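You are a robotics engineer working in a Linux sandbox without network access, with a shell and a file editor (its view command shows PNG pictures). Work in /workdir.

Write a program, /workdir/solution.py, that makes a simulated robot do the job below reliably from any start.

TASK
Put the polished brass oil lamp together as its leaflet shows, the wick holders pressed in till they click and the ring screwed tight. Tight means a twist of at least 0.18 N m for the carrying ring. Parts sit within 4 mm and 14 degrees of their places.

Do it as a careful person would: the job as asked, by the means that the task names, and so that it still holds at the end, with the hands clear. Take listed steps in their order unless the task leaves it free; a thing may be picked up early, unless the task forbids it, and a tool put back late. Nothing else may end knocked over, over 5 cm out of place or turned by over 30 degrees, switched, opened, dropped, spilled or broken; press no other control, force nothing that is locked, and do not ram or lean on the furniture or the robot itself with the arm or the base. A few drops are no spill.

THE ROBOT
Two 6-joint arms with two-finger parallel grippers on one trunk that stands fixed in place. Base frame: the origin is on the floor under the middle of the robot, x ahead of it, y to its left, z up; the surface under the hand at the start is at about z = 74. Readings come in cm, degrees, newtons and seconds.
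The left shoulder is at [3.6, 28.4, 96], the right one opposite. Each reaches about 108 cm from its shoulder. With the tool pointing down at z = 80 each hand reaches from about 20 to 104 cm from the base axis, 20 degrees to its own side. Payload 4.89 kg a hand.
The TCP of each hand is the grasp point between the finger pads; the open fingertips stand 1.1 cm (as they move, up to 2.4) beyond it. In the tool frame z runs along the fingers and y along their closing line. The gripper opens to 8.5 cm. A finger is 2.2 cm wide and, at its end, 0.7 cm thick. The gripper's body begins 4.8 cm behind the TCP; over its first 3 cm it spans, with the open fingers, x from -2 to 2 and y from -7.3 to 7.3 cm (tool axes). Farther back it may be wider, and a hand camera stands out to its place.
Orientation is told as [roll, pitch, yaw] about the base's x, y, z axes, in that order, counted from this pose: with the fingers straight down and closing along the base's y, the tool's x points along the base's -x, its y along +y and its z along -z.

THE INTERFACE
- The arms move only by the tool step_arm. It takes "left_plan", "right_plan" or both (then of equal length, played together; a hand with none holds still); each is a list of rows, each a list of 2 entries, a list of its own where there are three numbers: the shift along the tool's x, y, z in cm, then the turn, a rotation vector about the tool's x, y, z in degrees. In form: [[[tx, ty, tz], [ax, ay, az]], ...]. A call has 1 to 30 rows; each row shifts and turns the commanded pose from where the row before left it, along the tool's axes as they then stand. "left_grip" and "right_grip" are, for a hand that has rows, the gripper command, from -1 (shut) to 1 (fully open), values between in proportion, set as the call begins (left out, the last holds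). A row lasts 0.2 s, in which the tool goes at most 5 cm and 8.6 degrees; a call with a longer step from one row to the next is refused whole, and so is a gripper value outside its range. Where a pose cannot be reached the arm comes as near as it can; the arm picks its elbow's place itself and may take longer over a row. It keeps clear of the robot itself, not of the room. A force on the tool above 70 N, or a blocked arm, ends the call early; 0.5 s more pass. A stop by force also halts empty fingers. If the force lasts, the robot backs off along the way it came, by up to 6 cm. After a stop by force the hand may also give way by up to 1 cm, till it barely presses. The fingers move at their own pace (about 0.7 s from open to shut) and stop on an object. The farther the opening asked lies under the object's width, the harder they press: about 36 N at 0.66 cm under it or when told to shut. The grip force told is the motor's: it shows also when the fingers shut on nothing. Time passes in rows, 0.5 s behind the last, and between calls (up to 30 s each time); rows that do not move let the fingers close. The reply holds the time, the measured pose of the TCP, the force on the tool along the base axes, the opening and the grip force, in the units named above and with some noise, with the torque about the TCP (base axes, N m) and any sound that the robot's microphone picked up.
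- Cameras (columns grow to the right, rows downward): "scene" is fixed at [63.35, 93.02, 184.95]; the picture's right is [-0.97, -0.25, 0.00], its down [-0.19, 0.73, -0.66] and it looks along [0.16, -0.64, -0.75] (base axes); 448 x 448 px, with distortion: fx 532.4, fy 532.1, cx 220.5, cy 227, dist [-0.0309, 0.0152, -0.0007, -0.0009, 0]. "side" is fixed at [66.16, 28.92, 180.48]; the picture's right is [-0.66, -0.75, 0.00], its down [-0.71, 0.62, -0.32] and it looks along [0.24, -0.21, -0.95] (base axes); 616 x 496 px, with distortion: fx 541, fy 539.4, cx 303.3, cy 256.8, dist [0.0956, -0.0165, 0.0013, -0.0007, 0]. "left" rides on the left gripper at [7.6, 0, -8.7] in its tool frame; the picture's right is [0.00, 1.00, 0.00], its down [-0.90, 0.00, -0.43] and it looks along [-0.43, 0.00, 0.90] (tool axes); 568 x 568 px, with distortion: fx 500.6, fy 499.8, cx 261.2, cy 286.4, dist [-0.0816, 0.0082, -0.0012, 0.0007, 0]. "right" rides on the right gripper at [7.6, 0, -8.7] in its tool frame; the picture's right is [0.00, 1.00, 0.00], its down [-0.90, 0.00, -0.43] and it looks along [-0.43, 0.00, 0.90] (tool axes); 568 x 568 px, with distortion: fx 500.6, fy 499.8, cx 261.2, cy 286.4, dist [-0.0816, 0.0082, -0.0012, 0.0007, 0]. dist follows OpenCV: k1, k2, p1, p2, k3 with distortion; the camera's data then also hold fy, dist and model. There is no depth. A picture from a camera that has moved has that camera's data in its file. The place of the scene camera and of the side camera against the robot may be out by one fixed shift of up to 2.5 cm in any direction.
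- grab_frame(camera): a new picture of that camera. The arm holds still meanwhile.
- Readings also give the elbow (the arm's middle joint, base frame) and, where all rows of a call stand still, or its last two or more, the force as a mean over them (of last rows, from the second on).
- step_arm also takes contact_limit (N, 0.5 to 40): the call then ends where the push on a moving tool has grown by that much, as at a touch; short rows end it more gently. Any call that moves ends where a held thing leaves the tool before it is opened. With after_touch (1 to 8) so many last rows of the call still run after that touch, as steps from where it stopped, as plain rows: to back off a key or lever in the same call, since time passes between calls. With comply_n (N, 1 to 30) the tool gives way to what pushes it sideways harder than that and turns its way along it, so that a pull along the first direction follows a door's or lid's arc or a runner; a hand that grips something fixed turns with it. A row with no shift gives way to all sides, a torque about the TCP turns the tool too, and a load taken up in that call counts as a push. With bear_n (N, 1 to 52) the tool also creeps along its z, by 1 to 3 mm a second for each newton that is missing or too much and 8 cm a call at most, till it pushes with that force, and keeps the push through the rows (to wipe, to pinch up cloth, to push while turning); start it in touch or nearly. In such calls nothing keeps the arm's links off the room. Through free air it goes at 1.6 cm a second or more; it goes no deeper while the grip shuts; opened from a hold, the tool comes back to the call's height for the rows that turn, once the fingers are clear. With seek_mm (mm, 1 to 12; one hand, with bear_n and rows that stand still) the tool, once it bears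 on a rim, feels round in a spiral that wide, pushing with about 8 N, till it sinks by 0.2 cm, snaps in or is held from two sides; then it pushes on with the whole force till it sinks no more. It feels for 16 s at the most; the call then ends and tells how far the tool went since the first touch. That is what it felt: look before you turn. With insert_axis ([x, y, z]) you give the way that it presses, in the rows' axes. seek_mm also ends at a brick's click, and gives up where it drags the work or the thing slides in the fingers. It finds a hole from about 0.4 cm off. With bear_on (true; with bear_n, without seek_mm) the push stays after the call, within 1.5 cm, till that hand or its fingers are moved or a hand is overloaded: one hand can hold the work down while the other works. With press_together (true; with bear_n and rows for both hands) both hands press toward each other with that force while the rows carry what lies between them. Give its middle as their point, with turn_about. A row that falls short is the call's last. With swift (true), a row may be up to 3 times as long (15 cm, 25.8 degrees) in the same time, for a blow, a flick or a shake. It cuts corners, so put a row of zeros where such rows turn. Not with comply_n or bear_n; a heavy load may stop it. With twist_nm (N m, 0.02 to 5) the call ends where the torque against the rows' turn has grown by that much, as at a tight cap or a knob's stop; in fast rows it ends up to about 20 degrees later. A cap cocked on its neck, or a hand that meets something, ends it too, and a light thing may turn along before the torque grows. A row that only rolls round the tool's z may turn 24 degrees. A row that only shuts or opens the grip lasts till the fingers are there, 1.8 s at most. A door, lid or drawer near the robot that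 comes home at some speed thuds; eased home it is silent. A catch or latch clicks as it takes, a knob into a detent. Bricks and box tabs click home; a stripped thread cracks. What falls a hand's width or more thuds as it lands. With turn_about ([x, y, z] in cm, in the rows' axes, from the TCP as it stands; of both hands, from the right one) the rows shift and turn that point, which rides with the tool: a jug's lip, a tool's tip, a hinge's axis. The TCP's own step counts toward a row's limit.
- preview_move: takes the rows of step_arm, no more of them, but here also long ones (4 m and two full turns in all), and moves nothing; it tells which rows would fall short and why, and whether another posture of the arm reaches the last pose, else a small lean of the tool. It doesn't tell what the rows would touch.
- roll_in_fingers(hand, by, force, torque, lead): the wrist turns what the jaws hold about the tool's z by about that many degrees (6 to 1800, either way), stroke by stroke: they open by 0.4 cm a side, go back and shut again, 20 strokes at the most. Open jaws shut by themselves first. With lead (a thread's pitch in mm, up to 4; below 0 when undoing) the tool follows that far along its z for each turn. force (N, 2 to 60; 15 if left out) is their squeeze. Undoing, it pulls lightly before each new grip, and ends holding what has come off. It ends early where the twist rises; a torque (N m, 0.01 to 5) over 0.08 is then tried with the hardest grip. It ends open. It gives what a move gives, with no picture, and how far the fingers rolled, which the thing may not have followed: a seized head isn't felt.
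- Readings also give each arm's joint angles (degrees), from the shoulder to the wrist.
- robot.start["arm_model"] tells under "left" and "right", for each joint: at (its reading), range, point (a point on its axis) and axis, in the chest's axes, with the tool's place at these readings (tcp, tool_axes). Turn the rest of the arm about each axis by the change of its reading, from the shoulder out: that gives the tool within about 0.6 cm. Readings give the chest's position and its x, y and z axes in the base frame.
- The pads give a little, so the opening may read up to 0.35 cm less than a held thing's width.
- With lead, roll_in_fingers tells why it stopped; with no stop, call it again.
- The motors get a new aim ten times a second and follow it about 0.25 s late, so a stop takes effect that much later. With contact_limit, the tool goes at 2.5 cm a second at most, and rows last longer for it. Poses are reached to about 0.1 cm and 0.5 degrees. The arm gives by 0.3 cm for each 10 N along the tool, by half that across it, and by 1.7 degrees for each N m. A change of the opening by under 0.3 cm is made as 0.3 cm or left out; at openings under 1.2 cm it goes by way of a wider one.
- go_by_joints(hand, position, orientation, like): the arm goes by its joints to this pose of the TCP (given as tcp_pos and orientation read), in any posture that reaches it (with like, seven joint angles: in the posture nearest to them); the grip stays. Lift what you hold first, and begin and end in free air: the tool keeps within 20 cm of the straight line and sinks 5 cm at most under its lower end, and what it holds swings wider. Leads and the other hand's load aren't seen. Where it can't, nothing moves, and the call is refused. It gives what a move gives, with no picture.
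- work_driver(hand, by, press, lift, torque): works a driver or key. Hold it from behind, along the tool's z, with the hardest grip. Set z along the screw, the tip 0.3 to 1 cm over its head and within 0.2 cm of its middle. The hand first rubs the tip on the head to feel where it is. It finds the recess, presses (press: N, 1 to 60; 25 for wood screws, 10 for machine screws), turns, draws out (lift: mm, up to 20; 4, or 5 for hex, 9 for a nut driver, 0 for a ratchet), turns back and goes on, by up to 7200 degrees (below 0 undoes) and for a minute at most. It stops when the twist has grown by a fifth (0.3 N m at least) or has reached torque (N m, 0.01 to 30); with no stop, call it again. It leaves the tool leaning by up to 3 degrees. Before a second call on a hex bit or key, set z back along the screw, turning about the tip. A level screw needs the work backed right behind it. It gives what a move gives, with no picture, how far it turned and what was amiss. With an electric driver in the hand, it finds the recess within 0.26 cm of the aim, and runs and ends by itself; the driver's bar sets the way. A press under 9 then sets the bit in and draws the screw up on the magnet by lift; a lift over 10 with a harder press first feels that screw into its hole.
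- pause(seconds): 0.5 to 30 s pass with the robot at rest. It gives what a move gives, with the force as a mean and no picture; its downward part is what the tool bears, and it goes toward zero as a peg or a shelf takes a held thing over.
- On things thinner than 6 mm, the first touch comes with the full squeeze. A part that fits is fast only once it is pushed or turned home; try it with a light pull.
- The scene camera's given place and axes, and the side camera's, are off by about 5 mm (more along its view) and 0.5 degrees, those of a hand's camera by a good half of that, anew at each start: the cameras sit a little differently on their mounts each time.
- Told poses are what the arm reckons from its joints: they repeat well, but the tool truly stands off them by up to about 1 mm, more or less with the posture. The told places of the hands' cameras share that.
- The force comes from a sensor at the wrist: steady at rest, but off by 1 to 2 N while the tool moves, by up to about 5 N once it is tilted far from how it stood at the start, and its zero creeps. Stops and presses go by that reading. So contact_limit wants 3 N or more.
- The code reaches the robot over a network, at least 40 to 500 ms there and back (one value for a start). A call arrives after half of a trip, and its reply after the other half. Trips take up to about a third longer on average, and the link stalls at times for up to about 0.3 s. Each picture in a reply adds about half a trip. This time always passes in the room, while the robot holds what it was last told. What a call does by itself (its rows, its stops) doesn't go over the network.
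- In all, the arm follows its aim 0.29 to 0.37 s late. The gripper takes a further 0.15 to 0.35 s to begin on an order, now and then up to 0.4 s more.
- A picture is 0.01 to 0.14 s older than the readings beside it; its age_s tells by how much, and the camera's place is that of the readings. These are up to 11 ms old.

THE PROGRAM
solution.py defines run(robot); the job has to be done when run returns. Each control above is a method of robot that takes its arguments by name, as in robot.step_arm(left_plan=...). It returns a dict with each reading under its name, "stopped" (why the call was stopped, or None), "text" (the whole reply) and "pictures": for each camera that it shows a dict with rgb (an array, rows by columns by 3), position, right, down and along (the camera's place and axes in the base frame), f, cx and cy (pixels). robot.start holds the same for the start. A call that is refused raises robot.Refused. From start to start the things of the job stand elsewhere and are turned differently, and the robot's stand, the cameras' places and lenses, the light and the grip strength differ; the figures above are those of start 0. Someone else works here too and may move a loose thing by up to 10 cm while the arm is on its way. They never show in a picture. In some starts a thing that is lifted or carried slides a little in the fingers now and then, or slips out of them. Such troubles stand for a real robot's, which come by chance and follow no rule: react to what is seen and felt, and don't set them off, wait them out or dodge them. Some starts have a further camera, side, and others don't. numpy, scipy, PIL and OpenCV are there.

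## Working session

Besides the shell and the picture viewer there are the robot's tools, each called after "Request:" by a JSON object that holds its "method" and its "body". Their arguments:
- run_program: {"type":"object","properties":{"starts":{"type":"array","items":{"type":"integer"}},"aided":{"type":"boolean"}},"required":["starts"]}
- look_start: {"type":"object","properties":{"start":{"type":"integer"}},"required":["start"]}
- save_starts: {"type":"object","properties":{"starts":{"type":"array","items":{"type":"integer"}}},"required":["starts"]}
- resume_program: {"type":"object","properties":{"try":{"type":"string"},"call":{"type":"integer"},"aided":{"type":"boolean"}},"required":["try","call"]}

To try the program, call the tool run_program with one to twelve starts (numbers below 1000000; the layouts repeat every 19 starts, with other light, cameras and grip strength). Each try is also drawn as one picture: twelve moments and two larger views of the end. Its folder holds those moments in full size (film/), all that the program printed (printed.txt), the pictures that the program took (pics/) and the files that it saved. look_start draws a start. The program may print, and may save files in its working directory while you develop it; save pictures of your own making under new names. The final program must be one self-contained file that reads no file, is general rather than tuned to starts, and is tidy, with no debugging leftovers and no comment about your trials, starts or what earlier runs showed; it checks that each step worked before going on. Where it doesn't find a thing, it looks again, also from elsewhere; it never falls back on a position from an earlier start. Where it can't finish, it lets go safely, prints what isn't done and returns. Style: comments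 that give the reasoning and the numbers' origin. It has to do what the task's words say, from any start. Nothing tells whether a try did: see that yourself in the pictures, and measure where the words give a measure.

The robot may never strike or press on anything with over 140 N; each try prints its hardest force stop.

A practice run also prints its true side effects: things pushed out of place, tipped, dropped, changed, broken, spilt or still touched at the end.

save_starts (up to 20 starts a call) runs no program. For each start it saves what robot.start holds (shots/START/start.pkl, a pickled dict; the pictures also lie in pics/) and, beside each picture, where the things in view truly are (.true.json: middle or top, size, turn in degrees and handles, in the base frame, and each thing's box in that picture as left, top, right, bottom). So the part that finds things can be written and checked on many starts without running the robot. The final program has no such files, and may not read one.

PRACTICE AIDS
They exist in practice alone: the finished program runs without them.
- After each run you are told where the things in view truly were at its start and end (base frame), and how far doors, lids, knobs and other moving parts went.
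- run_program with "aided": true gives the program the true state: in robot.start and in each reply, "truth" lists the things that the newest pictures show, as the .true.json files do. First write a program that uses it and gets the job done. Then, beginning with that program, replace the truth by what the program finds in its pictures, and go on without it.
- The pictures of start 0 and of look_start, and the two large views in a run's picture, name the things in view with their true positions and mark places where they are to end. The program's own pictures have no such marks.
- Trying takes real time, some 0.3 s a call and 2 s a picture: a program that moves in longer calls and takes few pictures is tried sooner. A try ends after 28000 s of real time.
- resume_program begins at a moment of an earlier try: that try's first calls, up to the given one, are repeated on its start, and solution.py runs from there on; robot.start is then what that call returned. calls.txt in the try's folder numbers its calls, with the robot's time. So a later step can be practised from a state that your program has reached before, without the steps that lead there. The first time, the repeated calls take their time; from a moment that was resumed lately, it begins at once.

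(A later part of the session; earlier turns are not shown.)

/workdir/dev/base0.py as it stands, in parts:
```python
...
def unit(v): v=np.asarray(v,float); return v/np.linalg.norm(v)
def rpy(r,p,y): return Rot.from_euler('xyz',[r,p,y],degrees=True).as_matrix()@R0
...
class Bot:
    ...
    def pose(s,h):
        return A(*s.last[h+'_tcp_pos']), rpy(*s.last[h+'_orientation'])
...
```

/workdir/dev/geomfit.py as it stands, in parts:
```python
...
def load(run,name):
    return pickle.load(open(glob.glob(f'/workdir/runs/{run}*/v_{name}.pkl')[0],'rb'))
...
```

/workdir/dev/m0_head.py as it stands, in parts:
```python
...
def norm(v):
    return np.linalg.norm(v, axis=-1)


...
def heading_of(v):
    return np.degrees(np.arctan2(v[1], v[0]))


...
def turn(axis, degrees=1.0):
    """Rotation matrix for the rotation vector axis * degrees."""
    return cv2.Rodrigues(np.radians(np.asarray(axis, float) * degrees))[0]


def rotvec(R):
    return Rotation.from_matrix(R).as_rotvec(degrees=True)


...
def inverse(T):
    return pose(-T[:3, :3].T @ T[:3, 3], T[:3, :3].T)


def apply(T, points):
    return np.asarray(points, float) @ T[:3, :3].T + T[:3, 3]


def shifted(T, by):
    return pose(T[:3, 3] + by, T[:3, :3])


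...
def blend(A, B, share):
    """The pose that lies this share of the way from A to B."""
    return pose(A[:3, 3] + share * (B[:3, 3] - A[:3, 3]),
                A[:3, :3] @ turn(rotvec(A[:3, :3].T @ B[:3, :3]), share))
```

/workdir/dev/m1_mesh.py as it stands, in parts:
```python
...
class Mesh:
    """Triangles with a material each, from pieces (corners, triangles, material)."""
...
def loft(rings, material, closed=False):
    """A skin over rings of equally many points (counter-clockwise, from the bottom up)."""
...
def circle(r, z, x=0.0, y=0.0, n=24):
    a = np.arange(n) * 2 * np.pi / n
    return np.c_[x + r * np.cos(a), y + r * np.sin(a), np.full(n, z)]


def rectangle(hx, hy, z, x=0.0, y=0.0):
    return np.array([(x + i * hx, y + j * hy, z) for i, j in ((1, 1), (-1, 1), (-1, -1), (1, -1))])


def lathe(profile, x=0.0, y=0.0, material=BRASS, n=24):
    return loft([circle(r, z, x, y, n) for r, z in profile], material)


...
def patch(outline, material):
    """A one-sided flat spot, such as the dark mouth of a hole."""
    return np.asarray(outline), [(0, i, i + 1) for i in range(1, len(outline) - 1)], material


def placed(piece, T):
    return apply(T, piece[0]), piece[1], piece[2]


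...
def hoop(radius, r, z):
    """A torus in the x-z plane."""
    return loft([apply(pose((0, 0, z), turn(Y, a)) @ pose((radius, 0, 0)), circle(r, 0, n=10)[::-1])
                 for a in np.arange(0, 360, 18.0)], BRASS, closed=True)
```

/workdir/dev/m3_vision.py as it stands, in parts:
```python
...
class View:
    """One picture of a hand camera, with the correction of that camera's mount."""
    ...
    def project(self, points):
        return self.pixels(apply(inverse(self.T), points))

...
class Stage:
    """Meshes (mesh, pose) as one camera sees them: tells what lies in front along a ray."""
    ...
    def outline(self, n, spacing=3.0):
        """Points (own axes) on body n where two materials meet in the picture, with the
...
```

```bash
cd /workdir/dev
cat > m2_parts.py <<'EOF'
# ------------------------------------------------------------------ the parts
# Sizes were measured from close pictures. Each part's own z runs up its axis as it sits on
# the lamp, from its underside.

class Grip:
    """Where the pads meet a part: the point, the width there, the closing lines (None: any line
    across the axis) and the level (own z) that the pads must stay above."""

    def __init__(self, point, width, lines=None, floor=0.1, cost=0.0):
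        self.point, self.width, self.lines, self.floor, self.cost = vec(*point), width, lines, floor, cost


class Kind:
    """A sort of thing. spin is the turn about its axis that changes nothing (0: any turn);
    leans are the tilts of that axis at which it can rest on the table."""

    def __init__(self, name, pieces, spin, grips=(), leans=(0,)):
        self.name, self.mesh, self.spin, self.grips = name, Mesh(*pieces), spin, grips
        self.rests = [self.resting(lean) for lean in leans]

    def resting(self, lean):
        """Its pose with its middle over the origin and its lowest point at z = 0."""
        R = turn(X, lean)
        middle = R @ self.mesh.middle
        return pose((-middle[0], -middle[1], -(self.mesh.corners @ R[2]).min()), R)


ROD_TIP = 19.0                       # top of the rod over the table
SOCKET, SOCKET_TOP = 4.0, 3.4        # the font's sockets lie at (+-4, +-4), their mouths this high
PEG = 0.8                            # length of a wick holder's peg
SLOT, SLOT_TOP = 7.6, 1.4            # the bracket's slots lie this far out, their mouths this high
TAB = 1.35                           # length of a shade's tab, up to its collar
BLOCK_HOLES, BLOCK_TOP = (-6, -2, 2, 6), 1.5
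RACK_SLOTS, RACK_TOP = (-2.8, 2.8), 1.65

FOOT = Kind('lamp foot', [
    lathe([(6.68, 0), (6.68, 0.33), (4.5, 1.38), (1.6, 2.3), (1.47, 2.31), (1.47, 2.65)], n=56),
    loft([rectangle(0.4, 0.4, 2), rectangle(0.4, 0.4, 17.2), rectangle(0.22, 0.22, 18.0)], BRASS),
    lathe([(0.25, 17.8), (0.25, ROD_TIP - 0.1), (0.2, ROD_TIP - 0.04)], n=12)], 90)
BALUSTER = Kind('baluster', [
    lathe([(1.47, 0), (1.47, 0.43), (1.0, 0.85), (1.53, 1.5), (1.72, 2.15), (1.45, 3.06), (1.03, 4.0),
           (1.39, 4.2), (1.39, 4.6)]),
    patch(circle(0.62, 4.61), HOLE), patch(circle(0.62, -0.01)[::-1], HOLE)],
    0, [Grip((0, 0, 2.15), 3.45)], (0, 83, 97))
PAN = Kind('drip pan', [
    lathe([(5.26, 0), (6.15, 0.58), (6.15, 0.86), (5.0, 0.3)], n=56),
    lathe([(1.15, 0), (1.15, 1.8)]), patch(circle(0.62, 1.81), HOLE)],
    0, [Grip((0, 0, 1.45), 2.3, floor=0.55)])
BRACKET = Kind('shade bracket', [
    lathe([(1.2, 0), (1.2, 1.4)]), box(7.2, 0.28, 0.04, 0.96), patch(rectangle(0.45, 0.45, 1.41), HOLE),
    *[piece for x in (-SLOT, SLOT) for piece in (
        box(0.64, 0.94, 0, SLOT_TOP - 0.03, x), patch(rectangle(0.26, 0.55, SLOT_TOP - 0.02, x), HOLE))]],
    180, [Grip((0, 0, 0.95), 2.4, [Y], floor=0.15)])
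FONT = Kind('oil font', [
    lathe([(1.85, 0), (2.3, 0.8), (2.81, 1.58), (2.88, 2.4), (2.51, 3.6)], n=32),
    patch(circle(2.19, 3.61, n=32), OIL), patch(circle(0.9, 3.62), BRASS), patch(rectangle(0.44, 0.44, 3.63), HOLE),
    *[placed(piece, pose(R=turn(Z, angle))) for angle in (45, 135, 225, 315) for piece in (
        lathe([(0.45, 1.8), (0.89, 2.6), (0.94, SOCKET_TOP)], SOCKET * 2 ** 0.5, n=20),
        patch(circle(0.34, SOCKET_TOP + 0.01, SOCKET * 2 ** 0.5, n=16), HOLE),
        bar((2.4, 0, 1.55), (4.8, 0, 1.37), 0.48), bar((4.7, 0, 1.32), (5.66, 0, 1.78), 0.48))]],
    90, [Grip((0, 0, 2.1), 5.8, [X, Y], floor=0.5)])
LID = Kind('font lid', [
    lathe([(2.42, 0), (2.42, 0.7), (0.93, 1.78), (1.33, 2.39), (1.41, 3.03), (1.0, 3.8), (1.08, 3.91),
           (1.08, 4.2)], n=32),
    patch(circle(0.62, 4.21), HOLE), patch(circle(0.62, -0.01)[::-1], HOLE)],
    0, [Grip((0, 0, 2.85), 2.8, floor=1.5)], (0, 114))
RING = Kind('carrying ring', [
    lathe([(1.28, 0), (1.28, 0.97), (0.75, 1.07), (0.65, 1.5)]), hoop(1.7, 0.33, 3.33)],
    180, [Grip((0, 0, 3.33), 4.1, [X], floor=1.2)], (104, 0))
WICK = Kind('wick holder', [
    lathe([(0.22, 0), (0.27, 0.07), (0.27, PEG)], n=12), lathe([(0.72, PEG - 0.02), (0.72, 1.85), (0.36, 2.16)], n=20),
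    lathe([(0.25, 2.16), (0.28, 2.78), (0.11, 3.1)], material=COTTON, n=12)],
    0, [Grip((0, 0, 1.55), 1.5, floor=PEG + 0.12)], (90,))
SHIELD = ((0.84, 2.18), (2.46, 4.03), (2.49, 7.28), (1.36, 7.09))       # half of a shade's outline
SHADE = Kind('lamp shade', [
    *[loft([[(x, y, z) for x, z in outline[::-1]] for y in (-0.1, 0.1)], BRASS) for outline in (
        [*SHIELD, *[(-x, z) for x, z in SHIELD[::-1]]], [(1.36, 7.09), (0, 8.67), (-1.36, 7.09)])],
    box(0.74, 0.36, TAB, 2.29), box(0.48, 0.18, 0, TAB)],
    180, [Grip((0, 0, 7.2), 0.2, [Y], floor=6.3)], (90,))
BLOCK = Kind('wooden block', [
    box(8, 1.6, 0, BLOCK_TOP, material=WOOD), *[patch(circle(0.38, BLOCK_TOP + 0.01, x), HOLE) for x in BLOCK_HOLES]], 180)
RACK = Kind('shade rack', [box(1.8, 4.5, 0, RACK_TOP, material=WOOD)], 180)

STACK = (BALUSTER, PAN, BRACKET, FONT, LID, RING)           # the leaflet's order, steps 2 to 7
SEAT = dict(zip(STACK, 2.6 + np.cumsum([0, 4.6, 1.8, 1.4, 3.6, 4.2])))     # collar plus the parts' heights


EOF
cat > m4_robot.py <<'EOF'
# ------------------------------------------------------------------ the arm and the gripper

DOWN = np.diag([-1.0, 1.0, -1.0])        # tool axes with the fingers straight down
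FULL_OPEN = 8.5
# Hand camera in the tool's axes; it looks 25.7 degrees across the fingers.
CAMERA = pose((7.6, 0, -8.7), turn(Y, -25.7) @ turn(Z, 90))
# Link lengths as robot.start['arm_model'] gives them; the arms are mirror images.
UPPER_ARM, FOREARM, WRIST_ASIDE, WRIST_LINK, TOOL_LENGTH = 42.5, 39.2, 13.4, 10.0, 24.2
SHOULDER = vec(6, 42, 96)
SIDE = {'left': 1, 'right': -1}
# Joint ranges, drawn in from the stops, the straight elbow and the folded wrist.
JOINT_LOW, JOINT_HIGH = vec(-100, -60, 9, 0, 28, -168), vec(100, 105, 150, 200, 152, 168)


def tool_axes(heading, lean):
    """Fingers pointing down, then leant toward the heading. Lean above 0 puts the camera underneath."""
    return turn(Z, heading) @ turn(Y, -lean) @ DOWN


def wrist_axes(hand):
    return np.array([[-1, 0, 0], [0, 0, -SIDE[hand]], [0, -SIDE[hand], 0]], float)


def joints_for(hand, T):
    """The six joint angles for a tool pose (elbow up, wrist as at the start), or None."""
    side = SIDE[hand]
    wrist = T[:3, 3] - TOOL_LENGTH * T[:3, 2] - SHOULDER * (1, side, 1)
    out = np.hypot(wrist[0], wrist[1])
    if out < 2 * WRIST_ASIDE:
        return None
    swing = heading_of(wrist) + side * np.degrees(np.arcsin(WRIST_ASIDE / out))
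    plane = turn(Z, swing)
    wrist, z = wrist @ plane, T[:3, 2] @ plane
    tip = np.degrees(np.arccos(np.clip(-side * z[1], -1, 1)))
    pitch = np.arctan2(-z[0], -z[2])
    ahead, up = wrist[0] - WRIST_LINK * np.cos(pitch), wrist[2] + WRIST_LINK * np.sin(pitch)
    cosine = (ahead ** 2 + up ** 2 - UPPER_ARM ** 2 - FOREARM ** 2) / (2 * UPPER_ARM * FOREARM)
    if abs(cosine) > 1:
        return None
    elbow = np.arccos(cosine)
    lift = np.arctan2(ahead, up) - np.arctan2(FOREARM * np.sin(elbow), UPPER_ARM + FOREARM * np.cos(elbow))
    roll = (plane @ turn(Y, np.degrees(pitch)) @ turn(X, side * tip)).T @ T[:3, :3] @ wrist_axes(hand).T
    q = vec(-side * swing, *np.degrees([lift, elbow, lift + elbow - pitch]), tip,
            np.degrees(np.arctan2(roll[0, 2], roll[0, 0])))
    return q if np.all((q >= JOINT_LOW) & (q <= JOINT_HIGH)) else None


def arm_pose(hand, q):
    """The tool pose for these joint angles, and the arm as balls (x, y, z, radius)."""
    side = SIDE[hand]
    plane = turn(Z, -side * q[0])
    inward = -side * plane[:, 1]
    elbow = SHOULDER * (1, side, 1) + plane @ turn(Y, q[1]) @ Z * UPPER_ARM + 0.7 * inward
    first = elbow + plane @ turn(Y, q[1] + q[2]) @ Z * FOREARM
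    second = first + (WRIST_ASIDE - 0.7) * inward
    link = plane @ turn(Y, q[1] + q[2] - q[3])
    third = second + WRIST_LINK * link[:, 0]
    R = link @ turn(X, side * q[4]) @ turn(Y, q[5]) @ wrist_axes(hand)
    tubes = ((elbow, first, 9, 5.5), (first - inward, second, 4, 4.6),
             (second - 3 * link[:, 0], third, 4, 4.6), (third - 3 * R[:, 2], third + 8 * R[:, 2], 4, 4.4))
    balls = np.vstack([np.c_[np.linspace(a, b, n), np.full(n, r)] for a, b, n, r in tubes])
    return pose(third + TOOL_LENGTH * R[:, 2], R), balls


def fingertip(opening):
    """How far the fingertips stand beyond the TCP: they swing on links 5.75 cm long."""
    return np.sqrt(5.75 ** 2 - (3.7 - (FULL_OPEN - opening) / 2) ** 2) - 3.3


def gripper_boxes(opening):
    """The gripper as boxes (pose, half sizes, rounding) in the tool's axes; the pads come first."""
    inner, tip = opening / 2, fingertip(opening)

    def link(a, b, half_x, r):
        a, b = vec(0, *a), vec(0, *b)
        return pose((a + b) / 2, np.c_[X, np.cross(unit(b - a), X), unit(b - a)]), (half_x - r, 0, norm(b - a) / 2), r

    one_side = [
        (pose((0, inner + 0.37, tip - 1.87)), (1.1, 0.37, 1.87), 0),
        (pose((0, inner + 0.95, tip - 2.3)), (0.75, 0.25, 1.9), 0),
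        link((inner + 0.8, tip - 4.2), (inner + 2.5, tip - 4.4), 1.7, 0.65),
        link((inner + 2.5, tip - 4.4), (6.0, -6.4 - 0.26 * opening), 1.5, 0.7),
        link((inner + 0.8, tip - 4.2), (1.3, -7.7), 1.95, 0.6)]
    mirror = np.diag([1.0, -1, 1, 1])
    return [part for T, half, r in one_side for part in ((T, half, r), (mirror @ T @ mirror, half, r))] + [
        (pose((0, 0, -7.3)), (1.5, 3.3, 2.0), 0.5),                       # palm
        (pose((0, 0, -13.0)), (0.9, 0.9, 0.9), 2.9),                      # housing
        (pose((-4.7, 0, -10.1)), (1.2, 1.6, 2.2), 0),                     # plug on its back
        (pose((8.2, 0, -9.9), turn(Y, -25.7)), (1.3, 1.3, 1.3), 0),       # camera
        (pose((5.3, 0, -11.4), turn(Y, -25.7)), (2.2, 0.5, 0.5), 0)]      # its stalk


def finger_mesh(opening):
    """The parts of the fingers that a hand camera has in view."""
    return Mesh(*[placed(box(h[0] + r, h[1] + r, -h[2] - r, h[2] + r, material=BLACK), T)
                  for T, h, r in gripper_boxes(opening)[:10]])


class Room:
    """The table top and the points of all that stands on it: tells how much room a pose leaves."""

    # Least gaps: fingers to things and to the table, gripper's body, arm, carried part.
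    FINGER_GAP, TABLE_GAP, BODY_GAP, ARM_GAP, LOAD_GAP = 0.3, 0.03, 0.55, 1.5, 0.7

    def __init__(self, table, points):
        self.table, self.points, self.tree = table, points, cKDTree(points)
        self.shapes, self.known = {}, {}

    def spare(self, hand, T, opening, load=None):
        """Room (cm, 2 at most) beyond the least gaps; below 0 the pose won't do."""
        key = (hand, opening, np.round(T[:3] + 1e-4, 2).tobytes())
        if key not in self.known:
            self.known[key] = self.gripper_spare(hand, T, opening)
        spare = self.known[key]
        if load is not None and spare > 0:
            points = apply(T, load)
            nearest = self.tree.query(points, distance_upper_bound=3.0)[0].min()
            spare = min(spare, min(nearest, points[:, 2].min() - self.table) - self.LOAD_GAP)
        return spare

    def gripper_spare(self, hand, T, opening):
        q = joints_for(hand, T)
        if q is None:
            return -9.0
        balls = arm_pose(hand, q)[1]
        arm = np.minimum(self.tree.query(balls[:, :3], distance_upper_bound=10)[0], balls[:, 2] - self.table)
        # The hand, its camera included, has to stay off its own forearm and first wrist joint.
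        own = norm(balls[:11, None, :3] - apply(T, [(8.2, 0, -9.9), (0, 5, -6), (0, -5, -6)])) - balls[:11, 3:]
        spare = min((arm - balls[:, 3]).min() - self.ARM_GAP, own.min() - 4.0, 2.0)
        if opening not in self.shapes:
            self.shapes[opening] = [np.array(column, float) for column in zip(*gripper_boxes(opening))]
        frames, half, rounding = self.shapes[opening]
        frames = T @ frames
        low = frames[:, 2, 3] - (np.abs(frames[:, 2, :3]) * half).sum(1) - rounding - self.table
        if low[:4].min() < self.TABLE_GAP:
            return low[:4].min() - self.TABLE_GAP
        spare = min(spare, low[4:].min() - self.BODY_GAP)
        reach = norm(half) + rounding + 2.5
        for n, near in enumerate(self.tree.query_ball_point(frames[:, :3, 3], reach, return_sorted=False)):
            if near and spare > 0:
                outside = np.abs((self.points[near] - frames[n, :3, 3]) @ frames[n, :3, :3]) - half[n]
                gap = norm(np.maximum(outside, 0)).min() - rounding[n]
                spare = min(spare, gap - (self.FINGER_GAP if n < 4 else self.BODY_GAP))
        return spare

    def column(self, hand, T, rise, opening):
        """Least spare room on the straight way up from T."""
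        spare = 2.0
        for height in np.linspace(0, rise, int(np.ceil(rise / 2.0)) + 1):
            spare = min(spare, self.spare(hand, shifted(T, height * Z), opening))
            if spare < 0:
                break
        return spare


EOF
cat > m5_arms.py <<'EOF'
# ------------------------------------------------------------------ moving

class Trouble(Exception):
    """A step did not go as planned; it is safe to look again and retry."""


class Arms:
    """The robot's controls, in poses of the base frame."""

    def __init__(self, robot):
        self.robot, self.reply = robot, robot.start
        self.sounds = ''

    def call(self, control, **arguments):
        try:
            reply = getattr(self.robot, control)(**arguments)
        except self.robot.Refused as refusal:
            raise Trouble(f'{control} was refused: {refusal}')
        if 'left_tcp_pos' in reply:
            self.reply = reply
        self.sounds += ' '.join(line for line in reply['text'].lower().splitlines() if 'sound' in line)
        return reply

    def tool(self, hand):
        R = Rotation.from_euler('xyz', self.reply[hand + '_orientation'], degrees=True).as_matrix()
        return pose(self.reply[hand + '_tcp_pos'], R @ DOWN)

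    def joints(self, hand):
        return np.delete(vec(*self.reply[hand + '_joint angles']), 2)     # the third of seven is a dummy

    def opening(self, hand):
        return self.reply[hand + '_opening']

    def force(self, hand):
        return vec(*self.reply.get(hand + '_mean force', self.reply[hand + '_force']))

    def rows(self, hand, rows, opening=None, **options):
        if opening is not None:
            options[hand + '_grip'] = float(np.clip(2 * opening / FULL_OPEN - 1, -1, 1))
        return self.call('step_arm', **{hand + '_plan': rows}, **options)['stopped']

    def hold_still(self, hand, count=2, opening=None, **options):
        return self.rows(hand, [[[0, 0, 0], [0, 0, 0]]] * count, opening, **options)

    def grip(self, hand, opening):
        self.hold_still(hand, 1, opening)
        # The gripper may begin late, so wait until it has come to rest.
        for _ in range(4):
            before = self.opening(hand)
            if opening > 0 and abs(before - opening) < 0.12:
                break
            self.hold_still(hand, 1)
            if abs(self.opening(hand) - before) < 0.03:
                break
        return self.opening(hand)

    def follow(self, hand, poses, step=3.5, swing=7.5, opening=None, **options):
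        """Straight stretches through the poses, at most step cm and swing degrees a row.
        Tells why it was stopped, or None."""
        rows, at = [], self.tool(hand)
        for goal in poses:
            way = max(norm(goal[:3, 3] - at[:3, 3]) / step, norm(rotvec(at[:3, :3].T @ goal[:3, :3])) / swing)
            count = max(1, int(np.ceil(way)))
            marks = [blend(at, goal, n / count) for n in range(count + 1)]
            for a, b in zip(marks, marks[1:]):
                move = inverse(a) @ b
                rows.append([move[:3, 3].tolist(), rotvec(move[:3, :3]).tolist()])
            at = goal
        for first in range(0, len(rows), 30):
            stopped = self.rows(hand, rows[first:first + 30], opening, **options)
            if stopped:
                return stopped
        return None

    def go(self, hand, poses, **options):
        """Like follow, for moves that must neither touch nor lose anything."""
        stopped = self.follow(hand, poses, **options)
        if stopped:
            raise Trouble(stopped)
        if norm(self.tool(hand)[:3, 3] - poses[-1][:3, 3]) > 1.0:
            raise Trouble(f'the {hand} hand fell short of its goal')

    def picture(self, hand, mount):
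        return View(self.call('grab_frame', camera=hand)['pictures'][hand], mount)


def joint_way(hand, q0, q1):
    """Tool poses, at most a row apart, on the straight line between two sets of joint angles."""
    fine = [arm_pose(hand, q)[0] for q in np.linspace(q0, q1, 9)]
    way = max(max(norm(b[:3, 3] - a[:3, 3]) / 3.4, norm(rotvec(a[:3, :3].T @ b[:3, :3])) / 7.3)
              for a, b in zip(fine, fine[1:]))
    return [arm_pose(hand, q)[0] for q in np.linspace(q0, q1, int(np.ceil(8 * way)) + 1)[1:]]


def find_way(room, hand, start, q_start, goal, opening, load=None):
    """Poses from start to goal: up, across and down again, as low as leaves good room.
    Going across by the joints keeps every pose in reach and turns the wrist the right way round."""
    base = SHOULDER * (1, SIDE[hand], 0)

    def raised(T, level):
        """T lifted to the level, and drawn toward the arm's base as far as its reach needs."""
        inward = unit((base - T[:3, 3]) * (1, 1, 0))
        for back in range(0, 30, 2):
            higher = shifted(T, max(level - T[2, 3], 0) * Z + back * inward)
            if joints_for(hand, higher) is not None:
                return higher
        return T

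    def line(A, B):
        count = int(np.ceil(norm(B[:3, 3] - A[:3, 3]) / 3.0))
        return [blend(A, B, n / count) for n in range(1, count + 1)]

    ends = [room.spare(hand, T, opening, load) for T in (start, goal)]
    best = (-np.inf, None)
    for height in (0, 12, 16, 21, 26, 31, 37):
        up, over = raised(start, room.table + height), raised(goal, room.table + height)
        q0, q1 = joints_for(hand, up), joints_for(hand, over)
        if q1 is None:
            continue
        way = line(start, up) + joint_way(hand, q_start if q0 is None else q0, q1) + line(over, goal) or [goal]
        # Near the two ends there can't be more room than they have; farther off 1.8 cm is asked.
        worst = np.inf
        for A, B in zip([start] + way, way):
            for T in (blend(A, B, 0.5), B):
                asked = min(1.8, *[min(end, 1.8) - 0.1 + 0.15 * norm(T[:3, 3] - E[:3, 3])
                                   for end, E in zip(ends, (start, goal))])
                worst = min(worst, room.spare(hand, T, opening, load) - asked)
        if worst >= 0:
            return way
        if worst > best[0]:
            best = (worst, way)
    if best[0] > -0.6:
        return best[1]
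    raise Trouble(f'no free way for the {hand} hand')


EOF
cat > lib.py <<'EOF'
import pickle,glob,sys,json,time as _time
for f in sorted(glob.glob('/workdir/dev/m[0-9]_*.py')): exec(compile(open(f).read(),f,'exec'))
np.set_printoptions(precision=2,suppress=True,linewidth=200)
def draw(v,bodies,sc=3,pad=15,which=None,crop=True):
    im=cv2.resize(v.rgb[:,:,::-1].astype(np.uint8),None,fx=sc,fy=sc,interpolation=cv2.INTER_CUBIC); al=[]
    st=Stage(v,bodies)
    for n in (which or range(len(bodies))):
        own,*_=st.outline(n,2.5 if sc>1.5 else 4)
        if not len(own): continue
        uv=(v.project(apply(bodies[n][1],own))+.5)*sc-.5; al.append(uv)
        for p in uv: cv2.circle(im,(int(p[0]*4),int(p[1]*4)),4 if sc>1.5 else 2,(255,0,255),-1,shift=2)
    if crop and al:
        al=np.vstack(al); lo=np.maximum(al.min(0)-pad,0).astype(int); hi=(al.max(0)+pad).astype(int); im=im[lo[1]:hi[1],lo[0]:hi[0]]
    return np.ascontiguousarray(im[::-1,::-1])
def sheet(ims,out,W=1800):
    rows=[[]]
    for i in ims:
        if sum(j.shape[1] for j in rows[-1])+i.shape[1]>W: rows.append([])
        rows[-1].append(i)
    rows=[np.hstack([cv2.copyMakeBorder(i,0,max(j.shape[0] for j in r)-i.shape[0],0,0,0) for i in r]) for r in rows if r]
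    W=max(r.shape[1] for r in rows)
    cv2.imwrite(f'/workdir/tmp/{out}.png',np.vstack([cv2.copyMakeBorder(r,0,0,0,W-r.shape[1],0) for r in rows]))
def pics(run):
    """pictures of a run as (number, camera, picture dict)"""
    out=[]
    for f in sorted(glob.glob(f'/workdir/runs/{run}*/pics/*.png'),key=lambda f:int(f.split('/')[-1].split('_')[0])):
        n,cam=f.split('/')[-1][:-4].split('_')
        if cam in HANDS:
            p=json.load(open(f[:-4]+'.json')); p['rgb']=cv2.imread(f)[:,:,::-1]; out.append((int(n),cam,p))
    return out
def truth0(start):
    th={}
    for f in glob.glob(f'/workdir/shots/{start%19}/pics/*.true.json'):
        for t in json.load(open(f))['things']: th[(t['name'],tuple(t['centre']))]=t
    return list(th.values())
EOF
python3 - <<'EOF'
from lib import *
from base0 import rpy
for h,p,o,j in (('left',[84.94,17.93,111.98],(0,-29.7,-12.1),[6.8, 30.7, 65.9, 126.1, 87.4, -4.6]),('right',[73.07, -17.15, 88.17],[0.3, 49.6, 100.2],[23.9, 47.7, 69.6, 101.4, 137.6, -69.1])):
    T=pose(p,rpy(*o)); q=joints_for(h,T); print(q,j); print(abs(arm_pose(h,q)[0]-T).max())
print(CAMERA)
for k in (FOOT,BALUSTER,PAN,BRACKET,FONT,LID,RING,WICK,SHADE,BLOCK,RACK):
    m=k.mesh; t=m.corners[m.faces]; print(k.name,len(m.faces),len(m.skin),np.einsum('ij,ij',t[:,0],np.cross(t[:,1],t[:,2]))/6, [np.round(r[2,3],2) for r in k.rests])
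t=Mesh(hoop(1.7,.33,3)); t=t.corners[t.faces]; print(np.einsum('ij,ij',t[:,0],np.cross(t[:,1],t[:,2]))/6)
EOF
cat > e2.py <<'EOF'
def run(robot):
    arms=Arms(robot)
    room=Room(74,np.array([[0,0,0.]]))
    def to(h,T): arms.go(h,find_way(room,h,arms.tool(h),arms.joints(h),T,8.5))
    for h,ys in (('left',(12,33,54)),('right',(2,-17,-36))):
        if h=='right': to('left',pose((48,52,106),DOWN))
        else: to('right',pose((48,-52,106),DOWN))
        for x,lean,row in ((58,0,ys),(80,0,ys[::-1])):
            for y in row:
                T=pose((x,y,104),tool_axes(0,lean))
                while joints_for(h,T) is None: T=shifted(T,-X)
                to(h,T); arms.picture(h,np.eye(4))
        # calibration views
        for hd,lean in ((-70,25),(60,25),(0,-20)):
            R=tool_axes(hd,lean); c=vec(78,SIDE[h]*18,75)
            T=pose(c-38*(R@CAMERA[:3,2])-R@CAMERA[:3,3],R)
            T=shifted(T,Z*max(0,101-T[2,3]))
            while joints_for(h,T) is None: T=shifted(T,-X)
            to(h,T); arms.picture(h,np.eye(4))
EOF
cat m[0-5]_*.py e2.py > ../solution.py
```

```text
[  6.84  30.65  65.94 126.19  87.4   -4.57] [6.8, 30.7, 65.9, 126.1, 87.4, -4.6]
1.4210854715202004e-14
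[ 23.92  47.71  69.61 101.34 137.61 -69.06] [23.9, 47.7, 69.6, 101.4, 137.6, -69.1]
1.4210854715202004e-14
[[ 0.   -0.9  -0.43  7.6 ]
 [ 1.    0.    0.    0.  ]
 [ 0.   -0.43  0.9  -8.7 ]
 [ 0.    0.    0.    1.  ]]
lamp foot 768 3183 191.81737766341612 [np.float64(-0.0)]
baluster 476 577 30.318624062999078 [np.float64(0.01), np.float64(1.46), np.float64(1.97)]
drip pan 566 1642 45.85603892736248 [np.float64(-0.0)]
shade bracket 150 608 21.180706339120174 [np.float64(-0.0)]
oil font 1294 1689 120.78058034189674 [np.float64(-0.0)]
font lid 556 689 35.715941975760494 [np.float64(0.01), np.float64(2.69)]
carrying ring 592 320 9.281303696130903 [np.float64(1.55), np.float64(-0.0)]
wick holder 264 103 2.3456390769653557 [np.float64(0.72)]
lamp shade 76 524 6.1901839999999995 [np.float64(0.36)]
wooden block 104 1228 77.70294303792544 [np.float64(-0.0)]
shade rack 16 837 53.46 [np.float64(-0.0)]
3.362620455240812
```

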